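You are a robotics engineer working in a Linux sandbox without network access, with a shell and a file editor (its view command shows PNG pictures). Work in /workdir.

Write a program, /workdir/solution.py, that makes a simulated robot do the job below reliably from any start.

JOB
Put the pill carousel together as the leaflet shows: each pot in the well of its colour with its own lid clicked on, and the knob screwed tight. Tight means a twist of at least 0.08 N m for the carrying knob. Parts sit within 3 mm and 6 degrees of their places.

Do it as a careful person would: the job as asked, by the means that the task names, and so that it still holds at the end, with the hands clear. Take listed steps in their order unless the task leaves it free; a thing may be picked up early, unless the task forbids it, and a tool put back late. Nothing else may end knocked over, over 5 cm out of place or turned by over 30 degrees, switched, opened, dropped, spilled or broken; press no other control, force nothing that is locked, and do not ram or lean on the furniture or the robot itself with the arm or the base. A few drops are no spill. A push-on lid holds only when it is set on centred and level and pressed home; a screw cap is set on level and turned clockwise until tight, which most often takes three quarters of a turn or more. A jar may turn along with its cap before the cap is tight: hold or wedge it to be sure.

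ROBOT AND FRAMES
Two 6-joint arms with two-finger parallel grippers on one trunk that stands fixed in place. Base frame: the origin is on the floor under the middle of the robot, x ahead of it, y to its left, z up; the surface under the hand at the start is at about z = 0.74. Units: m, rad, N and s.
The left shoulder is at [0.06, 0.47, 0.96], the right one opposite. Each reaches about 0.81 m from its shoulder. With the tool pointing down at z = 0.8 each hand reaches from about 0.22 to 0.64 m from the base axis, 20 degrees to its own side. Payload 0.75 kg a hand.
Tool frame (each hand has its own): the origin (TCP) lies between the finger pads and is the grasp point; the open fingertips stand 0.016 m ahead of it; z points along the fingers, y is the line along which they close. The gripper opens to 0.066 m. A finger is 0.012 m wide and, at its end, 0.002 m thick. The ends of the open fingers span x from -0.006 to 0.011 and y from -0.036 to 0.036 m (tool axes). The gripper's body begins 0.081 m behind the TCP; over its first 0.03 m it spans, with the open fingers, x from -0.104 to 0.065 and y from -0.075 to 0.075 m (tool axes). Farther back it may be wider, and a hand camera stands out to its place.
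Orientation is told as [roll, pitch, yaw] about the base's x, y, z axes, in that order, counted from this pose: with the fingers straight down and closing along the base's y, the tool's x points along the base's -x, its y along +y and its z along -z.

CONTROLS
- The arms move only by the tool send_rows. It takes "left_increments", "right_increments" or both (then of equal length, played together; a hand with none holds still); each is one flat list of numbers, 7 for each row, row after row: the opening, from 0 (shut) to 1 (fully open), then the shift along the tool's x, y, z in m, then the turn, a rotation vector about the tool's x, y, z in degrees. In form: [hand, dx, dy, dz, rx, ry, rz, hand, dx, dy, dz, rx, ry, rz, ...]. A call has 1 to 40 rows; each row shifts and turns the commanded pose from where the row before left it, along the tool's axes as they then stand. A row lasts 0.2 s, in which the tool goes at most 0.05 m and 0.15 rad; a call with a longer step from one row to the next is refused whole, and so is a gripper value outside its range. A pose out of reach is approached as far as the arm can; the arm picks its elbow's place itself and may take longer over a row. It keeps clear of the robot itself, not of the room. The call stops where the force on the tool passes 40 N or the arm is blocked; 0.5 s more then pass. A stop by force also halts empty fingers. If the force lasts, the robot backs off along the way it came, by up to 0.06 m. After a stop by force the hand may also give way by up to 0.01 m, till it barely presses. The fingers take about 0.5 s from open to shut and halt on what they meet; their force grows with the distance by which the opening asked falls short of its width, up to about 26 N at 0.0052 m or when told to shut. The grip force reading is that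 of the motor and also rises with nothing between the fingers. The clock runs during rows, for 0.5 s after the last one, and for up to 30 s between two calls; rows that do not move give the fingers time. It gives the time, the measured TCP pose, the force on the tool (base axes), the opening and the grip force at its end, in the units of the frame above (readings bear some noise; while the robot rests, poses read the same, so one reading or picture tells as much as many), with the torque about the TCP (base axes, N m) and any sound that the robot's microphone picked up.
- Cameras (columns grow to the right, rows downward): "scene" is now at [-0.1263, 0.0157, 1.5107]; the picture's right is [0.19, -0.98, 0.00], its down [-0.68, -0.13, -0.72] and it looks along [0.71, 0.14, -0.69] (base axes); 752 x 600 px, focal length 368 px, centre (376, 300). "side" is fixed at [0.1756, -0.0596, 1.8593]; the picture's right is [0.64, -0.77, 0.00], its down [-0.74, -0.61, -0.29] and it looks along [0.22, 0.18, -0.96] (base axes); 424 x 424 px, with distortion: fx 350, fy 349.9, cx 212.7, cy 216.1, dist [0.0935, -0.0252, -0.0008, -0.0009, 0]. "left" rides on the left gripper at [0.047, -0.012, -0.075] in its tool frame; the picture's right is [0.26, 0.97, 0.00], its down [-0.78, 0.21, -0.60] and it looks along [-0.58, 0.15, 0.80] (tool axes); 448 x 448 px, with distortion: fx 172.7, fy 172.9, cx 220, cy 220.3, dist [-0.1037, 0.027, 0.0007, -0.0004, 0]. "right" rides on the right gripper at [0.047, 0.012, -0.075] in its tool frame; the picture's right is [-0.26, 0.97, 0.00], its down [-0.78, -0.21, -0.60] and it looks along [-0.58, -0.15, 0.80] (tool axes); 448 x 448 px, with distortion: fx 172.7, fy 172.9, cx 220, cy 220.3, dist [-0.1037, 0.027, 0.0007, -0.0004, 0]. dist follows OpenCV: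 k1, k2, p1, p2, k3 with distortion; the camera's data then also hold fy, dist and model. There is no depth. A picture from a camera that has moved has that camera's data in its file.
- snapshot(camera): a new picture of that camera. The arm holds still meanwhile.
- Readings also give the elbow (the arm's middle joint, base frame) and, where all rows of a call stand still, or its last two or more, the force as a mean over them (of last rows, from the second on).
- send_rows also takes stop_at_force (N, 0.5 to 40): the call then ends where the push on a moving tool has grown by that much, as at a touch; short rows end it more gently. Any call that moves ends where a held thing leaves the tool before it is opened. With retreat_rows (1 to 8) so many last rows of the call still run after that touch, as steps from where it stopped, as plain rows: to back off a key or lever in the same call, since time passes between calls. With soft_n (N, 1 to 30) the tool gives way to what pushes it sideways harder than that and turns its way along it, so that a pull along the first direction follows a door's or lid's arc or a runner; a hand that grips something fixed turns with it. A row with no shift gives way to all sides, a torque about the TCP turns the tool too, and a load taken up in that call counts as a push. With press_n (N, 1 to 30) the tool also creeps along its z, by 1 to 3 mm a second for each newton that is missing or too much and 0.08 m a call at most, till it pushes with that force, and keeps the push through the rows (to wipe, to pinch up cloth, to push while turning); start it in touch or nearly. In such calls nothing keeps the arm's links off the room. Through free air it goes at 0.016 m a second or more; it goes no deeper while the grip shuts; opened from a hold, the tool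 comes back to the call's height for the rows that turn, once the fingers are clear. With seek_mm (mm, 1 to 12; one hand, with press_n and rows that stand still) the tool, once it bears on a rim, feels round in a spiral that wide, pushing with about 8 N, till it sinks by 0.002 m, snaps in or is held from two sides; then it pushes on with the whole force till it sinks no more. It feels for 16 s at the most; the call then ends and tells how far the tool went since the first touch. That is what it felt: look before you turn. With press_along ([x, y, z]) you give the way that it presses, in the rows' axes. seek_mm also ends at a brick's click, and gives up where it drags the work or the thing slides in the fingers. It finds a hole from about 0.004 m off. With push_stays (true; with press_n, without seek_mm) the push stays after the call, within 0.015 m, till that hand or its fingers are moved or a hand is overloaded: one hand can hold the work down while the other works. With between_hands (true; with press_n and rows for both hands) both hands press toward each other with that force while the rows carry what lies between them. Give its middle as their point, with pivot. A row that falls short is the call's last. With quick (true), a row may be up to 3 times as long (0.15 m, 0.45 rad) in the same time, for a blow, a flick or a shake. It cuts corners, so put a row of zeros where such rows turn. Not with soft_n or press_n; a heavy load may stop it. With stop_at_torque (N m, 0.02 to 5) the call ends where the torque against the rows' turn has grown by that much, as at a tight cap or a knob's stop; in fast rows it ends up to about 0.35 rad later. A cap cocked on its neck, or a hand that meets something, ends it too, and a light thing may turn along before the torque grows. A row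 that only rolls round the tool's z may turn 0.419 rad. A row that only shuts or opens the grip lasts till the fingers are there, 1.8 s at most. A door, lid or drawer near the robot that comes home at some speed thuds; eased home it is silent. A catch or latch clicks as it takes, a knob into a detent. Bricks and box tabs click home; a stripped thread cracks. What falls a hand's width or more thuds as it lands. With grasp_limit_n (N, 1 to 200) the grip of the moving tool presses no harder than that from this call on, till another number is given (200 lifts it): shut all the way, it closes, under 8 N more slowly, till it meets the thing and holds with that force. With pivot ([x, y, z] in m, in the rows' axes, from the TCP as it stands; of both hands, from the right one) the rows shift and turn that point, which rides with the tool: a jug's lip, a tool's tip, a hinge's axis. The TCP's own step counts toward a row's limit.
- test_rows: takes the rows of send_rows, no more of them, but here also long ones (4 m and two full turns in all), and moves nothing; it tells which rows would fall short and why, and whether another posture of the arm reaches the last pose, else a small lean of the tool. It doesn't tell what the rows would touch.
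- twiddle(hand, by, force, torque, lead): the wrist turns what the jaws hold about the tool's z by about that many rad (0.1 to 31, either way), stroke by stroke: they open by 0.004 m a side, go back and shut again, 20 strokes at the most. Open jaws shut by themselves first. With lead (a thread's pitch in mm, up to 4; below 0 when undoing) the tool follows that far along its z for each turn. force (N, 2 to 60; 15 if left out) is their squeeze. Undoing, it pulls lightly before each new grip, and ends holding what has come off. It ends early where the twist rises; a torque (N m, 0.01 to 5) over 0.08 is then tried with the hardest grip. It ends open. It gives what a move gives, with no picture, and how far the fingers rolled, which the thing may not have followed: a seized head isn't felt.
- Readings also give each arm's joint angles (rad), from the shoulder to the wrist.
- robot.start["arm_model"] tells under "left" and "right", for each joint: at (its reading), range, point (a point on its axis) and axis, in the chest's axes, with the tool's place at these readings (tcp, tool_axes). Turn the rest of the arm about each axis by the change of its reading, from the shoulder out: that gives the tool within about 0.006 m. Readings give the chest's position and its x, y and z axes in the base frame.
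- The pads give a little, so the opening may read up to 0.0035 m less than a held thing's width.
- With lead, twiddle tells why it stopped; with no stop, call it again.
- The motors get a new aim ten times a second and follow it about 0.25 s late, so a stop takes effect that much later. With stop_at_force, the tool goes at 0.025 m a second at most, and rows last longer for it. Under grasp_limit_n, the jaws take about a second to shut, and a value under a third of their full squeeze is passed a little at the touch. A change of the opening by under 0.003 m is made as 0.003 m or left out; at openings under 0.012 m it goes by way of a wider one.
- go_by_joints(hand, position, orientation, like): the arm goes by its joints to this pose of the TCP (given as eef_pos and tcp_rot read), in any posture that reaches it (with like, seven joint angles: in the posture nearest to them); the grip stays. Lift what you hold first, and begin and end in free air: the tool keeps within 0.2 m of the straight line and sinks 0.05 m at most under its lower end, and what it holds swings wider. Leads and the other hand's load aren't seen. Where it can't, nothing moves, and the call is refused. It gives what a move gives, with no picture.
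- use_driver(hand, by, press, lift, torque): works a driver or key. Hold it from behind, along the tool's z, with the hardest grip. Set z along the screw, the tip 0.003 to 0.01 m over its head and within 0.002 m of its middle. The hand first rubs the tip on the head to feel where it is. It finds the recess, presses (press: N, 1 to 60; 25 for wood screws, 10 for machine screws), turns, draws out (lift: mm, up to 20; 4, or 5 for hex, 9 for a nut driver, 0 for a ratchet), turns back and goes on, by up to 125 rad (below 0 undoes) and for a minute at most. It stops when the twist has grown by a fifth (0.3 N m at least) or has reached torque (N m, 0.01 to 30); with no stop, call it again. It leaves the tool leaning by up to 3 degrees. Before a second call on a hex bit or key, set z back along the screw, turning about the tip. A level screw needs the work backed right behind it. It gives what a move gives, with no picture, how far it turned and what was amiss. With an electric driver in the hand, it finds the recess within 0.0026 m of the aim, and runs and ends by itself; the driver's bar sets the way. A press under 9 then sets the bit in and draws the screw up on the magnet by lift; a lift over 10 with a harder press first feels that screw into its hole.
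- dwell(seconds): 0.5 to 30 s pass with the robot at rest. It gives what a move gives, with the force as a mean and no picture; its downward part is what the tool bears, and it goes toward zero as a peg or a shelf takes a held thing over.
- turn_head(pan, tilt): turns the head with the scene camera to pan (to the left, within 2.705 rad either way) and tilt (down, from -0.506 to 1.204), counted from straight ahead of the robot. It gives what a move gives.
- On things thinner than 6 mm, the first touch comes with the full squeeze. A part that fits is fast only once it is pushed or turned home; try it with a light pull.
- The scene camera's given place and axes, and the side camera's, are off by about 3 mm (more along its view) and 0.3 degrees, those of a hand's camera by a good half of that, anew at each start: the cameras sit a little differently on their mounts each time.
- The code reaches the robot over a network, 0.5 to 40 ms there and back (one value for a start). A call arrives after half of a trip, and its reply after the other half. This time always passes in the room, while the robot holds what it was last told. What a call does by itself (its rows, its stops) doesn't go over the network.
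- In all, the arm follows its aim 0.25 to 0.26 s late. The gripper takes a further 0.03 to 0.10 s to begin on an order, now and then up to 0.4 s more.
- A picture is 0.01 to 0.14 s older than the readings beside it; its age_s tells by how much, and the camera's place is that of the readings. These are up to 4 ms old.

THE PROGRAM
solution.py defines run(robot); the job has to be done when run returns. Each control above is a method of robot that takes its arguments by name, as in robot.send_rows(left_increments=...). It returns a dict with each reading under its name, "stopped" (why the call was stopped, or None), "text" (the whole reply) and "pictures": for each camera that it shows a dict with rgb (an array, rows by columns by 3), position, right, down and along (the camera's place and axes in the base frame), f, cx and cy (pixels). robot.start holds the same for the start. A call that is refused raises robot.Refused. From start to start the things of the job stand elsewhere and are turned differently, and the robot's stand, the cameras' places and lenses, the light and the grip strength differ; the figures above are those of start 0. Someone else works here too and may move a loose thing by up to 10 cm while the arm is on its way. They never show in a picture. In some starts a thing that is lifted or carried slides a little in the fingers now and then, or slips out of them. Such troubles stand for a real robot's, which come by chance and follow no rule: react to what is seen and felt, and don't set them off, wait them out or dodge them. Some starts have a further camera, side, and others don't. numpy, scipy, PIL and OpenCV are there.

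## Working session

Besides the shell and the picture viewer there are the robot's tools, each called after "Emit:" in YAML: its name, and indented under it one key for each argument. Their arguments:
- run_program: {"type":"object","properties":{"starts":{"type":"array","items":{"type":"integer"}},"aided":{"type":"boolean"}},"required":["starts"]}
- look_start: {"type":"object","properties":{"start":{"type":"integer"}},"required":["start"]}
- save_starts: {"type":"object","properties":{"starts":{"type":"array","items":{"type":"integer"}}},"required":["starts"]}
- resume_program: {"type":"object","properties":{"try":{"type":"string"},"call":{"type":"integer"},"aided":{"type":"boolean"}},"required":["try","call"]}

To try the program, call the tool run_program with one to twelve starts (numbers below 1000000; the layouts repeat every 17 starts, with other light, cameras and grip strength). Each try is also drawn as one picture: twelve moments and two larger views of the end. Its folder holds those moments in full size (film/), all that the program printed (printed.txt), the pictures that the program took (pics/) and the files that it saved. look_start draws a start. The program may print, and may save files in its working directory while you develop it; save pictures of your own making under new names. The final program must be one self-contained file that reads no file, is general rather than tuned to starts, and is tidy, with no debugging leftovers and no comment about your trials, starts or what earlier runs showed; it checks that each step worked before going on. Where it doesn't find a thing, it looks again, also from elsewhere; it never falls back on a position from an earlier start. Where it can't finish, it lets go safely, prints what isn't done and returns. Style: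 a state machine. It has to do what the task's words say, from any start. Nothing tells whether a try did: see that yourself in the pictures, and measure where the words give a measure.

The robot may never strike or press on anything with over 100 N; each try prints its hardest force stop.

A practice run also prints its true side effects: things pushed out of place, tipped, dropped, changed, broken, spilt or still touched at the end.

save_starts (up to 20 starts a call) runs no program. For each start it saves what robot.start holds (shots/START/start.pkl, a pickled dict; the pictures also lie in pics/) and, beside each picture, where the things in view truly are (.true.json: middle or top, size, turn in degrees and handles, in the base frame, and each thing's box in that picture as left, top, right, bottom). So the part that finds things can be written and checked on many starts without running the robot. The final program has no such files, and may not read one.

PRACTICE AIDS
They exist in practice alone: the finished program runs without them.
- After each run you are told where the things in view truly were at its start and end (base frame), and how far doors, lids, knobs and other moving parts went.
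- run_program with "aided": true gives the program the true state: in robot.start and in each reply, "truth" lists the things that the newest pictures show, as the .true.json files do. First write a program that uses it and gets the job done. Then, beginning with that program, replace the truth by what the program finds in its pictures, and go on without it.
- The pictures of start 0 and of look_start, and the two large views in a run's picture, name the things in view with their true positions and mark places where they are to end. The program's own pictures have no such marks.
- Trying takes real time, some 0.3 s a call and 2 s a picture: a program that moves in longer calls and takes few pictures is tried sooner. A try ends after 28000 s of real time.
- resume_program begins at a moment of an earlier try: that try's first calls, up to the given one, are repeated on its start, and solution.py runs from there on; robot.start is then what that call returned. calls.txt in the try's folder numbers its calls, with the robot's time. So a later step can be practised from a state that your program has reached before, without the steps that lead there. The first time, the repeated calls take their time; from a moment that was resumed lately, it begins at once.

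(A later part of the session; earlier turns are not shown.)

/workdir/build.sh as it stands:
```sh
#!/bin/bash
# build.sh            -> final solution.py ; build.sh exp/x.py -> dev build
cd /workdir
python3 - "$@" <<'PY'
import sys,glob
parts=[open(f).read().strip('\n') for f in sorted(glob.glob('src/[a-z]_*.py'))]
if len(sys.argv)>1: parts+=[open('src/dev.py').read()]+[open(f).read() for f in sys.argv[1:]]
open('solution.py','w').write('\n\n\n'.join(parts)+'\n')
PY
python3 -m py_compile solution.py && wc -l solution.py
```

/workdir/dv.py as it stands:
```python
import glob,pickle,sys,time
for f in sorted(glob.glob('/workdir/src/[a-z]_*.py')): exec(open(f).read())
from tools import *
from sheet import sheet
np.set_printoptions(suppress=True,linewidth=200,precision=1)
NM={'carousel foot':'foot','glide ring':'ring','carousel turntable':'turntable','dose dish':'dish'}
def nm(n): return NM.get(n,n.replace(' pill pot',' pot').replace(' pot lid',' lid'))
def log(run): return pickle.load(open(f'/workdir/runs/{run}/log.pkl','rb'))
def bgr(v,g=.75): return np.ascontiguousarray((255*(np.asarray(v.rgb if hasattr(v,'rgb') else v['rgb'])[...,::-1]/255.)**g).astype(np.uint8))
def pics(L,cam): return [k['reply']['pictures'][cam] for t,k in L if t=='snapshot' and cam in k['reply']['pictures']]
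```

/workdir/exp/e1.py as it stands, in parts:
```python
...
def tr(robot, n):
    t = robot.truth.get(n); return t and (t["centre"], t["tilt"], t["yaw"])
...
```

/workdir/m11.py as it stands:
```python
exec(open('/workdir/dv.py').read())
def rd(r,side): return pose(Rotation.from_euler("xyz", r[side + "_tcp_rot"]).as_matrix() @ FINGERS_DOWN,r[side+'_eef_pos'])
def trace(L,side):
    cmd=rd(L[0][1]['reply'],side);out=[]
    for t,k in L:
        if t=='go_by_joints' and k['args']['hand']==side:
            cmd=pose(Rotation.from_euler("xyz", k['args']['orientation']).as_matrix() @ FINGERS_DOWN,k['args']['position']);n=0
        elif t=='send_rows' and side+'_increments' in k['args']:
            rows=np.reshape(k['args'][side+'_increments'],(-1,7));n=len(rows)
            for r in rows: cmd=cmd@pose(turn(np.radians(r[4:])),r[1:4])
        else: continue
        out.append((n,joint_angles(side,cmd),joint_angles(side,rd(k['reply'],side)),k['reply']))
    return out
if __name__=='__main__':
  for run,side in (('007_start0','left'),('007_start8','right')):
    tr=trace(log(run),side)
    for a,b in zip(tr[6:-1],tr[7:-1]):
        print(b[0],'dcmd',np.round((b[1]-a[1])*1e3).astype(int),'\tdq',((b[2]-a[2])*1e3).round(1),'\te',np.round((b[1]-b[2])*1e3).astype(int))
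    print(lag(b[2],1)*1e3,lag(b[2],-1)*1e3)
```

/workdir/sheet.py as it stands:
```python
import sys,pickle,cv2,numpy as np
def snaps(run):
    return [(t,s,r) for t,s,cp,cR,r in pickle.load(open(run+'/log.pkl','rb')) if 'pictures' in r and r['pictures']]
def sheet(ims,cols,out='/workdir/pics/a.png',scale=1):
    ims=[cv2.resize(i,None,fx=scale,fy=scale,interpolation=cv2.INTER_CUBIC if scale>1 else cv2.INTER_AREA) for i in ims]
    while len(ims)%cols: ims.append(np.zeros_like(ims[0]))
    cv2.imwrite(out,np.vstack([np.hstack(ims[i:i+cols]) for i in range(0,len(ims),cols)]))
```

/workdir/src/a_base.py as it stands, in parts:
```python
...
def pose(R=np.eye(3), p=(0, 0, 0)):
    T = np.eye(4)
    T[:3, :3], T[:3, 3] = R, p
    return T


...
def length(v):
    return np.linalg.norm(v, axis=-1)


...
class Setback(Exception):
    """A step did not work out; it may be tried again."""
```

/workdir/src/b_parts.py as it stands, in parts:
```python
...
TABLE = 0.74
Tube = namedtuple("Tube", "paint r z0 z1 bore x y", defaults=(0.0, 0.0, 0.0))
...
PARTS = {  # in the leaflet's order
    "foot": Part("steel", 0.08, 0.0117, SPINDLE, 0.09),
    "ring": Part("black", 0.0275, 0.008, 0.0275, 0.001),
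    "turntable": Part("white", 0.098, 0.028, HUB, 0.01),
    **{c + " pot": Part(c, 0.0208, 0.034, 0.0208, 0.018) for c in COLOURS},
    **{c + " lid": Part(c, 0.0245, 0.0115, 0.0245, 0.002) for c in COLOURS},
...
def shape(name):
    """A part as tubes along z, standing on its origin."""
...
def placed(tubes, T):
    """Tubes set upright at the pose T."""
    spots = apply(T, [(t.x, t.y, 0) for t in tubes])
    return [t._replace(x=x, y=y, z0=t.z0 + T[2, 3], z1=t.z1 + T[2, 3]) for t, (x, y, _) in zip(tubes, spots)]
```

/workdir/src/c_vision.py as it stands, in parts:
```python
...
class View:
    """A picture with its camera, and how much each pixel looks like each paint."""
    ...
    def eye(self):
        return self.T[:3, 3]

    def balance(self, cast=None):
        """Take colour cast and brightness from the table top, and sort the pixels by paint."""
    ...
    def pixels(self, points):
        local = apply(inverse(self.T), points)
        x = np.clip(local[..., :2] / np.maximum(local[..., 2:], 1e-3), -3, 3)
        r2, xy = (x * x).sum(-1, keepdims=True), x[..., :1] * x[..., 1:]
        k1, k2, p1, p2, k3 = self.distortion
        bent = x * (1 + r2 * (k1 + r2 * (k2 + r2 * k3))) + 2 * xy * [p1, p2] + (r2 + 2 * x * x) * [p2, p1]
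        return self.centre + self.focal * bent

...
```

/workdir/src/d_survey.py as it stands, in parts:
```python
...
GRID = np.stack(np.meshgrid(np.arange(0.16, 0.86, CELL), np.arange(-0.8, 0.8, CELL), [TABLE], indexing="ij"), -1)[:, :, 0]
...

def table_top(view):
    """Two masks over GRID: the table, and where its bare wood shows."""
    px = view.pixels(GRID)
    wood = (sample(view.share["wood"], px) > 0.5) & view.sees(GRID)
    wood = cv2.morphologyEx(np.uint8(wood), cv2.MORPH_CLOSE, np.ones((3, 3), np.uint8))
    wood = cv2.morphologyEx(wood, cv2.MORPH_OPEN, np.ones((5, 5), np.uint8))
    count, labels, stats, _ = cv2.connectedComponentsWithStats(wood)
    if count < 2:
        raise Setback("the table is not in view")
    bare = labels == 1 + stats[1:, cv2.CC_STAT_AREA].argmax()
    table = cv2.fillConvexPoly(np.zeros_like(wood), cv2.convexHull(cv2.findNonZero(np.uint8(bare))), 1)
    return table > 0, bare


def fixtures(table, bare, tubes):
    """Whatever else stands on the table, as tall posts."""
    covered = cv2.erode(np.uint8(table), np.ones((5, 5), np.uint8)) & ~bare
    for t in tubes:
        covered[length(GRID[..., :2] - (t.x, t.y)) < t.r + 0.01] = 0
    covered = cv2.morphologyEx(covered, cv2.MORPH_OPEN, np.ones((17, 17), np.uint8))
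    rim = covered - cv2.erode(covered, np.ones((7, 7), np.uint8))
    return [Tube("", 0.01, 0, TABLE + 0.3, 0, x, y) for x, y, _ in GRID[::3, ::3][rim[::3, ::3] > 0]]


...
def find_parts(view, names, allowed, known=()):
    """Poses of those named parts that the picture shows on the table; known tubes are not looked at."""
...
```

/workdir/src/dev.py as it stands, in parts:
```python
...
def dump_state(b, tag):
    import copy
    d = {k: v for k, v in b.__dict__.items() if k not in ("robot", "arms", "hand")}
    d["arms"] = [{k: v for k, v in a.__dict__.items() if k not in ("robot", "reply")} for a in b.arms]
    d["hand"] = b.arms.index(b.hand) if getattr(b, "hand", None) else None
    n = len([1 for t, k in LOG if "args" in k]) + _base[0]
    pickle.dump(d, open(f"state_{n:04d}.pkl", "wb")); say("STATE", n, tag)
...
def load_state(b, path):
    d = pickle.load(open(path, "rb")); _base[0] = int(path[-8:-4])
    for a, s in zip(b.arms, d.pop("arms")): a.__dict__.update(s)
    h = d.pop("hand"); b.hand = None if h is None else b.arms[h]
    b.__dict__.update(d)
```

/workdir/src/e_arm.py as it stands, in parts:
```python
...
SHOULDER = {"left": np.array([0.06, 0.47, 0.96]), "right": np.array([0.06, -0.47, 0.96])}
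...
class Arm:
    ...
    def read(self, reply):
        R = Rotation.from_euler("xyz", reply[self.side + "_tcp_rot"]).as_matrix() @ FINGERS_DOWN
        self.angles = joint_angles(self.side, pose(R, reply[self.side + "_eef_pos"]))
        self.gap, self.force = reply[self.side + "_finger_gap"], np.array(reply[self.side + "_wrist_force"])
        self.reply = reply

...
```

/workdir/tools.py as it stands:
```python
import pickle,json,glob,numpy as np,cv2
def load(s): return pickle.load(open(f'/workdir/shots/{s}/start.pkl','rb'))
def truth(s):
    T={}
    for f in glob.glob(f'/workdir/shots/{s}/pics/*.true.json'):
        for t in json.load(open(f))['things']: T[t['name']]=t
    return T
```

View /workdir/pics/a.png

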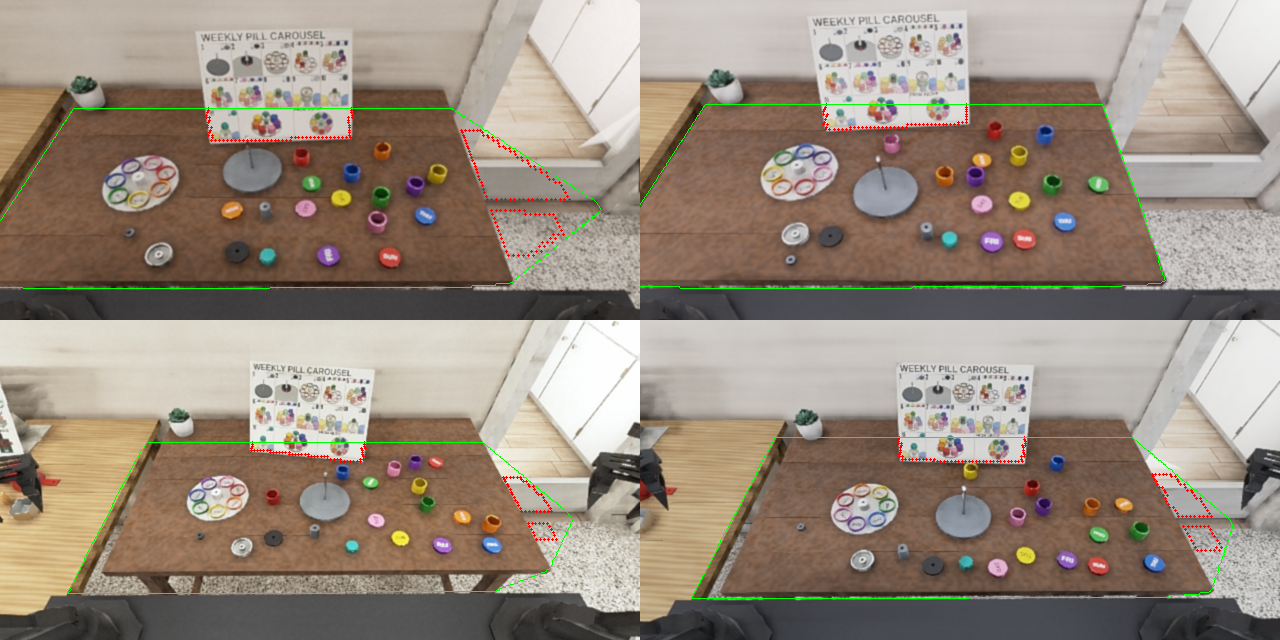

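```bash
cd /workdir; python3 - <<'EOF'
s=open('src/d_survey.py').read()
a=s.index('    wood = cv2.morphologyEx(wood, cv2.MORPH_OPEN');b=s.index('def fixtures')
s=s[:a]+'''    count, labels, stats, _ = cv2.connectedComponentsWithStats(cv2.morphologyEx(wood, cv2.MORPH_OPEN, np.ones((15, 15), np.uint8)))
    if count < 2:
        raise Setback("the table is not in view")
    largest = np.uint8(labels == 1 + stats[1:, cv2.CC_STAT_AREA].argmax())
    table = cv2.fillConvexPoly(np.zeros_like(wood), cv2.convexHull(cv2.findNonZero(largest)), 1) > 0
    return table, table & (wood > 0)


'''+s[b:]
open('src/d_survey.py','w').write(s)
EOF
./build.sh exp/e1.py; python3 - <<'EOF'
exec(open('/workdir/dv.py').read())
ims=[]
for s in (0,1,5,7,8,11,13,15):
    v=View(pics(log(f'007_start{s}'),'scene')[0]).balance();table,bare=table_top(v);F=find_parts(v,list(PARTS),table)
    fx=fixtures(table,bare,[t for n,T in F.items() for t in placed(shape(n),T)]);im=bgr(v);print(len(fx),len(F),GRID[table].min(0)*100,GRID[table].max(0)*100)
    for t in fx: cv2.circle(im,tuple(v.pixels(np.array([t.x,t.y,TABLE])).astype(int).tolist()),1,(0,0,255),-1)
    cs,_=cv2.findContours(np.uint8(table),cv2.RETR_LIST,cv2.CHAIN_APPROX_NONE);cv2.polylines(im,[np.int32(v.pixels(GRID[cs[0][:,0,1],cs[0][:,0,0]]))],True,(0,255,0))
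    ims.append(im[140:420,0:700])
sheet(ims,2,scale=.7)
EOF
```

```text
1006 solution.py
0 15 [ 22.4 -14.8  74. ] [85.6 79.6 74. ]
42 14 [ 22.4 -27.2  74. ] [85.6 65.2 74. ]
88 21 [ 23.2 -46.   74. ] [85.6 79.6 74. ]
12 6 [22.4  1.2 74. ] [85.6 70.8 74. ]
71 21 [ 25.6 -64.8  74. ] [85.6 65.6 74. ]
36 11 [ 22.4 -24.   74. ] [85.6 66.  74. ]
89 21 [ 22.  -56.4  74. ] [85.6 75.2 74. ]
0 9 [22.8 -8.4 74. ] [85.6 66.  74. ]
```

View /workdir/pics/a.png

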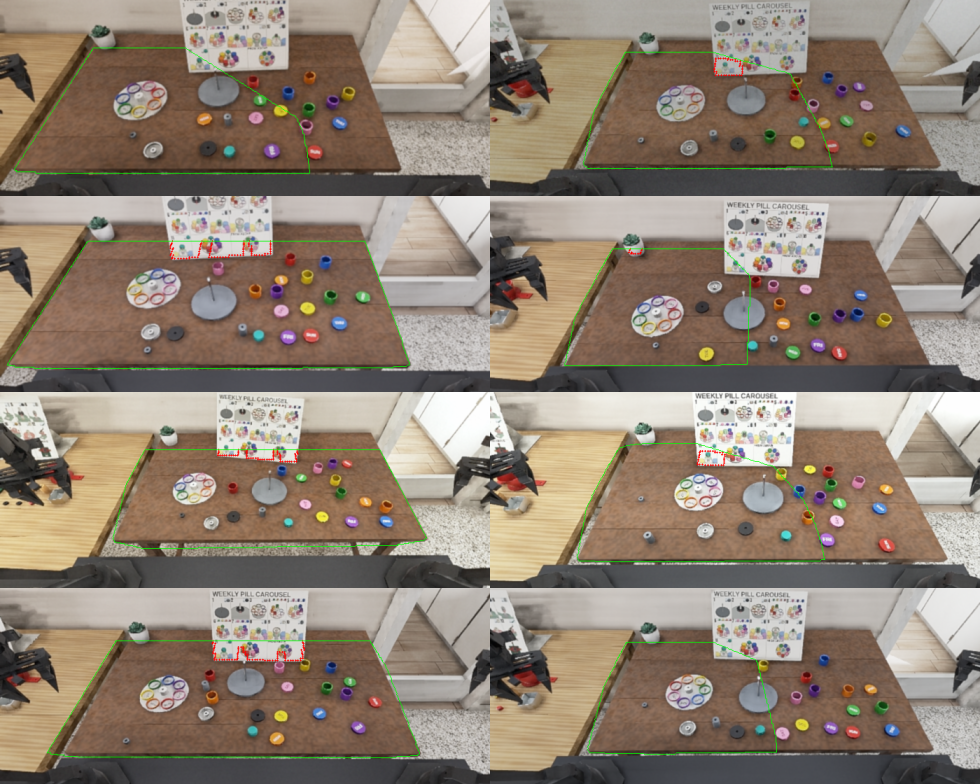

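Emit:
run_program:
  starts: [9]
  aided: true

```text
start 9: the program ran to its end; ended at 55 s after 27 calls; force stops 0; side effects: none; picture: runs/008_start9/film.png
truly, at the start (base frame, m): carousel foot middle [0.487, 0.081, 0.806], turned 180.0 degrees; glide ring middle [0.332, 0.089, 0.744], turned 49.0 degrees; carousel turntable middle [0.521, 0.376, 0.754], turned -117.0 degrees; red pill pot middle [0.336, -0.146, 0.757], turned 145.0 degrees; orange pill pot middle [0.545, -0.054, 0.757], turned 95.0 degrees; yellow pill pot middle [0.571, -0.149, 0.757], turned -53.0 degrees; green pill pot middle [0.315, -0.443, 0.757], turned 167.0 degrees; blue pill pot middle [0.65, -0.372, 0.757], turned -29.0 degrees; purple pill pot middle [0.578, -0.369, 0.757], turned -89.0 degrees; pink pill pot middle [0.424, -0.118, 0.757], turned 43.0 degrees; long column middle [0.302, 0.212, 0.76], turned 58.0 degrees; dose dish middle [0.319, 0.321, 0.747], turned 65.0 degrees; short column middle [0.29, 0.39, 0.746], turned 73.0 degrees; red pot lid middle [0.463, -0.45, 0.746], turned 131.0 degrees; orange pot lid middle [0.5, -0.171, 0.746], turned -96.0 degrees; yellow pot lid middle [0.3, -0.05, 0.746], turned -19.0 degrees
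truly, at the end (base frame, m): carousel foot middle [0.487, 0.081, 0.806], turned 180.0 degrees; glide ring middle [0.332, 0.089, 0.744], turned 49.0 degrees; carousel turntable middle [0.521, 0.376, 0.754], turned -117.0 degrees; red pill pot middle [0.336, -0.146, 0.757], turned 145.0 degrees; orange pill pot middle [0.545, -0.054, 0.757], turned 95.0 degrees; yellow pill pot middle [0.571, -0.149, 0.757], turned -53.0 degrees; green pill pot middle [0.315, -0.443, 0.757], turned 167.0 degrees; blue pill pot middle [0.65, -0.372, 0.757], turned -29.0 degrees; purple pill pot middle [0.578, -0.369, 0.757], turned -89.0 degrees; pink pill pot middle [0.424, -0.118, 0.757], turned 43.0 degrees; long column middle [0.302, 0.212, 0.76], turned 58.0 degrees; dose dish middle [0.319, 0.321, 0.747], turned 65.0 degrees; short column middle [0.29, 0.39, 0.746], turned 73.0 degrees; red pot lid middle [0.463, -0.45, 0.746], turned 131.0 degrees; orange pot lid middle [0.5, -0.171, 0.746], turned -96.0 degrees; yellow pot lid middle [0.3, -0.05, 0.746], turned -19.0 degrees
ad = b.survey(); say("found", len(b.at), "fixtures", len(b.fixtures)); b.measure_arms(head); say(L.offsets * 1e3, R.offsets * 1e3); dump_state(b, "calibrated")
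                                                                                                                                          ~~~~~~~~~~^^^^^^^^^^^^^^^^^
  File "solution.py", line 968, in dump_state
    pickle.dump(d, open(f"state_{n:04d}.pkl", "wb")); say("STATE", n, tag)
    ~~~~~~~~~~~^^^^^^^^^^^^^^^^^^^^^^^^^^^^^^^^^^^^^
_pickle.PicklingError: Can't pickle <class '<run_path>.Tube'>: import of module '<run_path>' failed
```

```bash
cd /workdir; python3 - <<'EOF'
s=open('src/d_survey.py').read()
a=s.index('    wood = cv2.morphologyEx(np.uint8(wood)');b=s.index('def fixtures')
s=s[:a]+'''    wood = cv2.morphologyEx(np.uint8(wood), cv2.MORPH_CLOSE, np.ones((3, 3), np.uint8))
    count, labels, stats, _ = cv2.connectedComponentsWithStats(opened(wood, 5))
    broad = opened(labels == 1 + stats[1:, cv2.CC_STAT_AREA].argmax(), 13) if count > 1 else 0 * wood
    if not broad.any():
        raise Setback("the table is not in view")
    table = cv2.fillConvexPoly(0 * wood, cv2.convexHull(cv2.findNonZero(broad)), 1) > 0
    return table, table & (opened(wood, 3) > 0)


'''+s[b:]
s=s.replace('''def table_top(''','''def opened(mask, width):
    """The mask without what is narrower than width."""
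    return cv2.morphologyEx(np.uint8(mask), cv2.MORPH_OPEN, np.ones((width, width), np.uint8), borderValue=0)


def table_top(''').replace("covered = cv2.morphologyEx(covered, cv2.MORPH_OPEN, np.ones((17, 17), np.uint8))","covered = opened(covered | (1 - opened(1 - covered, 7)), 19)")
open('src/d_survey.py','w').write(s)
s=open('src/dev.py').read()
s=s.replace('''    d["hand"] = b.arms''','''    d["fixtures"] = [tuple(t) for t in d["fixtures"]]
    d["hand"] = b.arms''').replace("    b.__dict__.update(d)","    b.__dict__.update(d); b.fixtures = [Tube(*t) for t in b.fixtures]")
open('src/dev.py','w').write(s)
EOF
./build.sh exp/e1.py; cat > t8.py <<'EOF'
exec(open('/workdir/dv.py').read())
ims=[]
for s in (0,1,5,7,8,11,13,15):
    v=View(pics(log(f'007_start{s}'),'scene')[0]).balance();table,bare=table_top(v);F=find_parts(v,list(PARTS),table)
    fx=fixtures(table,bare,[t for n,T in F.items() for t in placed(shape(n),T)]);im=bgr(v);print(len(fx),len(F),GRID[table].min(0)*100,GRID[table].max(0)*100)
    for t in fx: cv2.circle(im,tuple(v.pixels(np.array([t.x,t.y,TABLE])).astype(int).tolist()),1,(0,0,255),-1)
    cs,_=cv2.findContours(np.uint8(table),cv2.RETR_LIST,cv2.CHAIN_APPROX_NONE);cv2.polylines(im,[np.int32(v.pixels(GRID[cs[0][:,0,1],cs[0][:,0,0]]))],True,(0,255,0))
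    ims.append(im[140:420,0:700])
sheet(ims,2,scale=.7)
EOF
python3 t8.py
```

```text
1012 solution.py
64 21 [ 22.4 -44.4  74. ] [85.6 79.6 74. ]
66 21 [ 22.  -71.2  74. ] [85.6 65.2 74. ]
57 21 [ 23.2 -46.   74. ] [85.6 79.6 74. ]
124 21 [ 22.4 -80.   74. ] [85.6 70.8 74. ]
42 21 [ 25.2 -65.2  74. ] [85.6 65.6 74. ]
102 21 [ 22.4 -80.   74. ] [85.6 66.  74. ]
137 21 [ 21.6 -80.   74. ] [85.6 75.2 74. ]
59 21 [ 22.8 -64.4  74. ] [85.6 65.6 74. ]
```

View /workdir/pics/a.png

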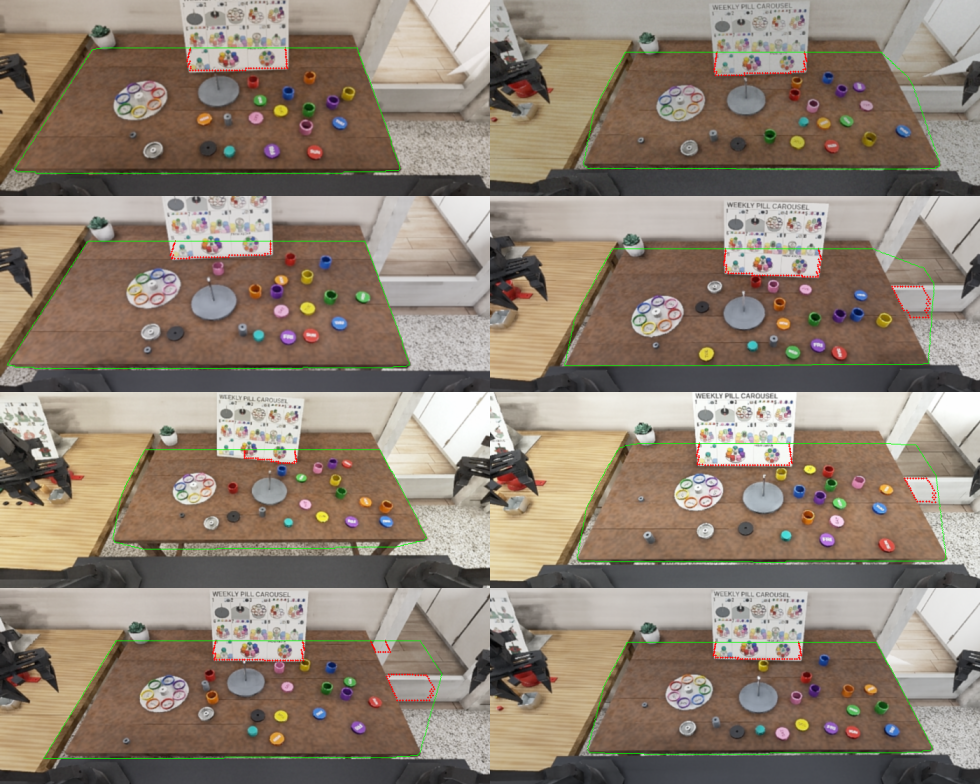

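```bash
cd /workdir; python3 - <<'EOF'
s=open('src/d_survey.py').read()
s=s.replace('''    if not broad.any():
''','''    beside = np.flatnonzero(broad[GRID[:, 0, 0] < 0.45].any(0))  # the floor behind it may be wood, too
    if not len(beside):
''').replace('''    table = cv2.fillConvexPoly(0 * wood''','''    broad[:, :beside[0]] = broad[:, beside[-1] + 1:] = 0
    table = cv2.fillConvexPoly(0 * wood''')
open('src/d_survey.py','w').write(s)
EOF
./build.sh exp/e1.py; python3 t8.py
```

```text
1014 solution.py
64 21 [ 22.4 -44.4  74. ] [85.6 79.6 74. ]
66 21 [ 22.  -64.8  74. ] [85.6 59.2 74. ]
57 21 [ 23.2 -46.   74. ] [85.6 79.6 74. ]
74 21 [ 22.4 -60.4  74. ] [85.6 70.  74. ]
42 21 [ 25.2 -64.8  74. ] [85.6 59.6 74. ]
64 21 [ 22.4 -65.2  74. ] [85.6 60.  74. ]
62 21 [ 21.6 -54.8  74. ] [85.6 75.2 74. ]
59 21 [ 22.8 -64.4  74. ] [85.6 59.6 74. ]
```

Emit:
run_program:
  starts: [9]
  aided: true

```text
start 9: the program ran to its end; ended at 79 s after 37 calls; force stops 1, the hardest at 40 N; side effects: pcar is still touched; picture: runs/009_start9/film.png
truly, at the start (base frame, m): carousel foot middle [0.487, 0.081, 0.806], turned 180.0 degrees; glide ring middle [0.332, 0.089, 0.744], turned 49.0 degrees; carousel turntable middle [0.521, 0.376, 0.754], turned -117.0 degrees; red pill pot middle [0.336, -0.146, 0.757], turned 145.0 degrees; orange pill pot middle [0.545, -0.054, 0.757], turned 95.0 degrees; yellow pill pot middle [0.571, -0.149, 0.757], turned -53.0 degrees; green pill pot middle [0.315, -0.443, 0.757], turned 167.0 degrees; blue pill pot middle [0.65, -0.372, 0.757], turned -29.0 degrees; purple pill pot middle [0.578, -0.369, 0.757], turned -89.0 degrees; pink pill pot middle [0.424, -0.118, 0.757], turned 43.0 degrees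; long column middle [0.302, 0.212, 0.76], turned 58.0 degrees; dose dish middle [0.319, 0.321, 0.747], turned 65.0 degrees; short column middle [0.29, 0.39, 0.746], turned 73.0 degrees; red pot lid middle [0.463, -0.45, 0.746], turned 131.0 degrees; orange pot lid middle [0.5, -0.171, 0.746], turned -96.0 degrees; yellow pot lid middle [0.3, -0.05, 0.746], turned -19.0 degrees
truly, at the end (base frame, m): carousel foot middle [0.474, 0.096, 0.814], turned 179.0 degrees; glide ring middle [0.332, 0.089, 0.744], turned 49.0 degrees; carousel turntable middle [0.521, 0.376, 0.754], turned -117.0 degrees; red pill pot middle [0.336, -0.146, 0.757], turned 145.0 degrees; orange pill pot middle [0.545, -0.054, 0.757], turned 95.0 degrees; yellow pill pot middle [0.571, -0.149, 0.757], turned -53.0 degrees; green pill pot middle [0.315, -0.443, 0.757], turned 167.0 degrees; blue pill pot middle [0.65, -0.372, 0.757], turned -29.0 degrees; purple pill pot middle [0.578, -0.369, 0.757], turned -89.0 degrees; pink pill pot middle [0.424, -0.118, 0.757], turned 43.0 degrees; long column middle [0.302, 0.212, 0.76], turned 58.0 degrees; dose dish middle [0.319, 0.321, 0.747], turned 65.0 degrees; short column middle [0.29, 0.39, 0.746], turned 73.0 degrees; red pot lid middle [0.463, -0.45, 0.746], turned 131.0 degrees; orange pot lid middle [0.5, -0.171, 0.746], turned -96.0 degrees; yellow pot lid middle [0.3, -0.05, 0.746], turned -19.0 degrees
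ne 852, in cross
    arm.follow(arm.line(start, A, 0.025) + arm.arc(A, B) + arm.line(B, goal, 0.025))
    ~~~~~~~~~~^^^^^^^^^^^^^^^^^^^^^^^^^^^^^^^^^^^^^^^^^^^^^^^^^^^^^^^^^^^^^^^^^^^^^^
  File "solution.py", line 621, in follow
    self.play(aims + aims[-1:])
    ~~~~~~~~~^^^^^^^^^^^^^^^^^^
  File "solution.py", line 609, in play
    raise Setback(f"the {self.side} arm was stopped: {why}")
<run_path>.Setback: the left arm was stopped: stopped in row 5 (left hand): the force on the tool passed its limit at 40 N (the readings are from after the stop); the commanded pose is now the measured one
```

```bash
cd /workdir; cut -c1-260 runs/009_start9/dev.txt | head -14; python3 - <<'EOF'
exec(open('/workdir/m11.py').read().split('if __name__')[0])
L=log('009_start9');tr=trace(L,'left')
for b in tr[-9:]: print(b[0],'e',np.round((b[1]-b[2])*1e3),b[3]['left_eef_pos'],b[3]['left_wrist_force'],b[3]['left_moment'],b[3]['left_finger_gap'])
sheet([cv2.rotate(bgr(p),cv2.ROTATE_180) for p in pics(L,'left')[-3:]],3)
EOF
```

```text
[11.6] found 21 fixtures 59
[55.1] [ 24.04 -21.72  29.33 -45.3  -19.05  35.92] [ 25.37   3.34  -7.56 -45.04 -26.3  -52.51]
[55.1] STATE 27 calibrated
[71.2] locate foot q 1.00 [ 0.85 -1.19 -0.15 -0.68  0.73  0.04] z 0.7398503156720028
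[73.5] locate foot q 0.93 [  0.22   0.67   0.55  -3.84   3.63 -28.39] z 0.7403997781727456
[73.5] grasp miss [-0.45 -0.05  0.19 -3.1   0.63  3.08]
[74.9] gap 0.0076 0.008 27.0
[76.4] in hand foot q 1.00 [-0.91 -0.07  0.39  4.4  -9.1  -6.46]
[76.4] ([0.482, 0.086, 0.815], 2, -180.0) [  4.9  -5.2 -15.1]
[78.0]    >> send_rows stopped in row 5 (left hand): the force on the tool passed its limit at 40 N (the readings are from after the stop); the commanded pose is now the measured one ['stops so far: 1, the hardest at 40 N', 'stopped in row 5 (left hand): the f
[78.7]    >> go_by_joints None ['stops so far: 1, the hardest at 40 N']
[78.7] Traceback (most recent call last):
  File "solution.py", line 964, in dev_run
    try: body(tap)
10 e [  0. -10. -14.  -1.  -6.   5.] [0.4292, 0.0481, 0.9295] [-7.0, 9.8, -0.9] [0.05, 0.11, 0.04] 0.066
14 e [ -2.  -4. -21.  -2.  11.   5.] [0.3189, 0.0189, 0.9306] [-6.9, 10.6, -3.1] [-0.19, -0.23, -0.04] 0.066
26 e [  6. -12.  -2.  -4.   4.   2.] [0.2696, 0.5844, 1.0298] [7.3, 3.3, 2.0] [0.04, -0.22, -0.04] 0.066
27 e [  1.  -9. -15.  -2.   1.   3.] [0.4868, 0.0767, 0.9055] [-12.3, 11.7, -1.5] [-0.16, -0.22, -0.01] 0.032
9 e [ 3. -9.  2. -4. -7.  1.] [0.4877, 0.0781, 0.8438] [1.2, -3.3, 3.9] [0.17, 0.16, 0.01] 0.032
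3 e [  3. -10.  -0.  -4.  -3.  -1.] [0.4875, 0.0781, 0.8428] [4.4, -4.4, 7.7] [0.24, 0.34, -0.02] 0.0076
5 e [  2. -65. -31.  -0.   7.  -2.] [0.4835, 0.0826, 0.852] [4.9, -5.2, -15.1] [-0.2, -0.2, -0.03] 0.0076
9 e [  50. -298.  343.   11. -186.  -14.] [0.4776, 0.0937, 0.8556] [-12.5, 12.2, -5.5] [-0.09, -0.24, 0.01] 0.0076
0 e [  3. -25. -17.   0.   4.  -1.] [0.4752, 0.0938, 0.8515] [6.4, -6.7, -4.8] [0.2, 0.14, 0.02] 0.0076
```

View /workdir/pics/a.png

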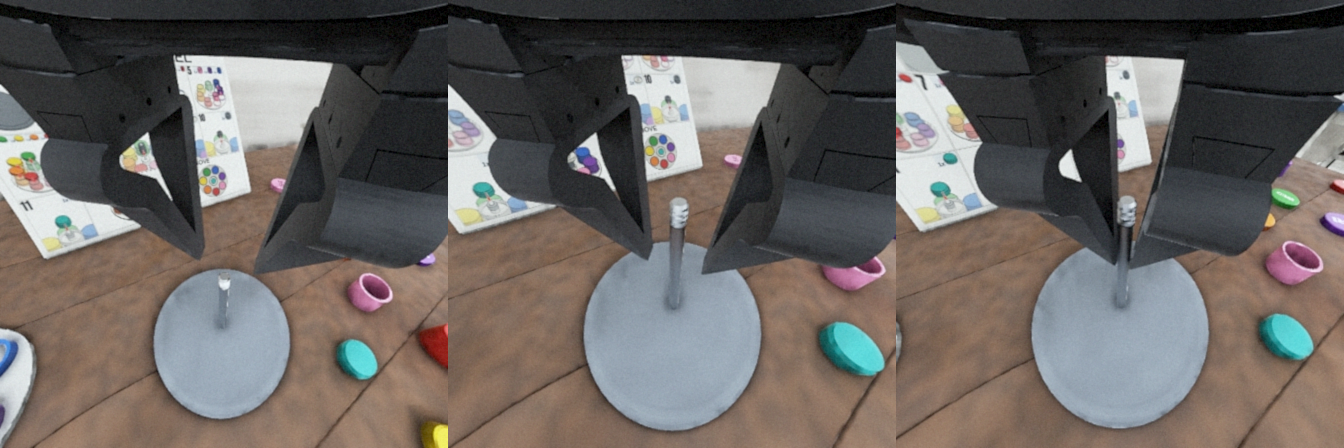

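```bash
cd /workdir
cat > t9.py <<'EOF'
exec(open('/workdir/dv.py').read())
import os
LAY={}
for s in range(17):
    if os.path.exists(f'runs/007_start{s}'): p=pics(log(f'007_start{s}'),'scene')[0]
    else: p=load(s)['pictures']['scene']
    v=View(p).balance();table,bare=table_top(v);F=find_parts(v,list(PARTS),table)
    for k,x in truth(s).items():
        n=nm(k);F[n]=pose(F[n][:3,:3] if n in F else np.eye(3),np.r_[x['centre'][:2],TABLE])
    LAY[s]=(F,[tuple(t) for t in fixtures(table,bare,[t for n,T in F.items() for t in placed(shape(n),T)])] if os.path.exists(f'runs/007_start{s}') else [],bare)
pickle.dump(LAY,open('layouts.pkl','wb'))
EOF
python3 t9.py; cat > t10.py <<'EOF'
exec(open('/workdir/dv.py').read())
LAY=pickle.load(open('layouts.pkl','rb'))
G=GRID[::2,::2].reshape(-1,3);dl=length((G-SHOULDER['left'])[:,:2]);dr=length((G-SHOULDER['right'])[:,:2])
for s,(F,fx,bare) in LAY.items():
    f=F['foot'][:3,3];out=f'{s} n{len(F)} L{length((f-SHOULDER["left"])[:2]):.2f} R{length((f-SHOULDER["right"])[:2]):.2f} '
    for near,far in ((.575,.64),(.575,.68),(.575,.71),(.66,.71)):
        ok=(G[:,0]>.33)&(dl<near)&(dr<far);C=G[ok];n=0
        for name,T in F.items():
            if name=='foot':continue
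            p=T[:3,3];d=C-f;t=np.clip(((p-f)*d).sum(1)/(d*d).sum(1),0,1)
            n=n+((length(f+t[:,None]*d-p)<.08+PARTS[name].r+.008)&(t>0)|(length(C-p)<.098+PARTS[name].r+.008)&(name not in('ring','turntable')))*(1+2*(name=='turntable'))
        i=np.argmin(n+length(C-f));out+=f'| {n[i]} d{length(C[i]-f):.2f} ({C[i,0]:.2f},{C[i,1]:.2f}) '
    print(out)
EOF
python3 t10.py
```

```text
0 n21 L0.59 R0.82 | 3 d0.19 (0.42,0.06) | 3 d0.15 (0.46,0.07) | 3 d0.12 (0.49,0.09) | 3 d0.11 (0.50,0.09) 
1 n21 L0.64 R0.69 | 0 d0.09 (0.44,0.04) | 0 d0.07 (0.46,0.06) | 0 d0.07 (0.48,0.08) | 0 d0.00 (0.53,0.03) 
2 n21 L0.68 R0.63 | 1 d0.11 (0.43,0.03) | 1 d0.11 (0.43,0.03) | 1 d0.11 (0.43,0.03) | 1 d0.02 (0.50,-0.02) 
3 n21 L0.71 R0.57 | 2 d0.14 (0.43,0.03) | 2 d0.14 (0.43,0.03) | 2 d0.14 (0.43,0.03) | 0 d0.06 (0.47,-0.04) 
4 n21 L0.57 R0.63 | 0 d0.00 (0.43,0.04) | 0 d0.00 (0.43,0.04) | 0 d0.00 (0.43,0.04) | 0 d0.00 (0.43,0.04) 
5 n21 L0.51 R0.78 | 2 d0.14 (0.40,0.07) | 1 d0.14 (0.35,0.14) | 1 d0.07 (0.46,0.11) | 1 d0.07 (0.46,0.11) 
6 n21 L0.56 R0.75 | 3 d0.11 (0.42,0.06) | 1 d0.07 (0.46,0.08) | 0 d0.04 (0.49,0.10) | 0 d0.04 (0.49,0.10) 
7 n21 L0.58 R0.63 | 0 d0.01 (0.44,0.04) | 0 d0.01 (0.44,0.04) | 0 d0.01 (0.44,0.04) | 0 d0.00 (0.44,0.03) 
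8 n21 L0.69 R0.65 | 2 d0.12 (0.44,0.04) | 2 d0.12 (0.45,0.05) | 2 d0.12 (0.45,0.05) | 0 d0.04 (0.53,0.01) 
9 n20 L0.58 R0.70 | 1 d0.06 (0.44,0.04) | 0 d0.02 (0.46,0.07) | 0 d0.01 (0.48,0.08) | 0 d0.00 (0.49,0.08) 
10 n21 L0.53 R0.74 | 2 d0.10 (0.43,0.05) | 1 d0.06 (0.43,0.10) | 1 d0.03 (0.46,0.11) | 1 d0.03 (0.46,0.11) 
11 n21 L0.68 R0.62 | 1 d0.10 (0.43,0.03) | 1 d0.10 (0.43,0.03) | 1 d0.10 (0.43,0.03) | 0 d0.02 (0.50,-0.02) 
12 n21 L0.68 R0.64 | 2 d0.13 (0.40,0.01) | 2 d0.13 (0.40,0.01) | 2 d0.13 (0.40,0.01) | 0 d0.02 (0.50,-0.02) 
13 n21 L0.65 R0.75 | 2 d0.16 (0.41,0.06) | 1 d0.11 (0.46,0.07) | 1 d0.09 (0.49,0.10) | 0 d0.04 (0.54,0.05) 
14 n21 L0.65 R0.75 | 2 d0.14 (0.44,0.04) | 1 d0.11 (0.46,0.07) | 1 d0.08 (0.49,0.09) | 0 d0.05 (0.53,0.06) 
15 n21 L0.65 R0.61 | 0 d0.07 (0.43,0.03) | 0 d0.07 (0.43,0.03) | 0 d0.07 (0.43,0.03) | 0 d0.00 (0.48,-0.02) 
16 n21 L0.58 R0.61 | 0 d0.01 (0.42,0.02) | 0 d0.01 (0.42,0.02) | 0 d0.01 (0.42,0.02) | 0 d0.00 (0.42,0.02) 
```

```bash
cd /workdir && ls && wc -l src/*.py exp/*.py && cat build.sh
```

```text
__pycache__
build.sh
dv.py
ex2.py
ex3.py
exlib.py
exp
kin.py
layouts.pkl
m1.py
m10.py
m11.py
m12.py
m2.py
m3.py
m4.py
m5.py
m6.py
m7.py
m8.py
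m9.py
pics
poses.pkl
runs
sheet.py
shots
solution.py
src
start0
t10.py
t2.py
t3.py
t4.py
t5.py
t6.py
t7.py
t8.py
t9.py
t_survey.py
tools.py
   91 src/a_base.py
   59 src/b_parts.py
  219 src/c_vision.py
  125 src/d_survey.py
   46 src/dev.py
  171 src/e_arm.py
   66 src/f_calib.py
   63 src/g_room.py
  132 src/h_bench.py
  126 src/vis0.py
   20 exp/calib.py
   28 exp/e1.py
 1146 total
#!/bin/bash
# build.sh            -> final solution.py ; build.sh exp/x.py -> dev build
cd /workdir
python3 - "$@" <<'PY'
import sys,glob
parts=[open(f).read().strip('\n') for f in sorted(glob.glob('src/[a-z]_*.py'))]
if len(sys.argv)>1: parts+=[open('src/dev.py').read()]+[open(f).read() for f in sys.argv[1:]]
open('solution.py','w').write('\n\n\n'.join(parts)+'\n')
PY
python3 -m py_compile solution.py && wc -l solution.py
```

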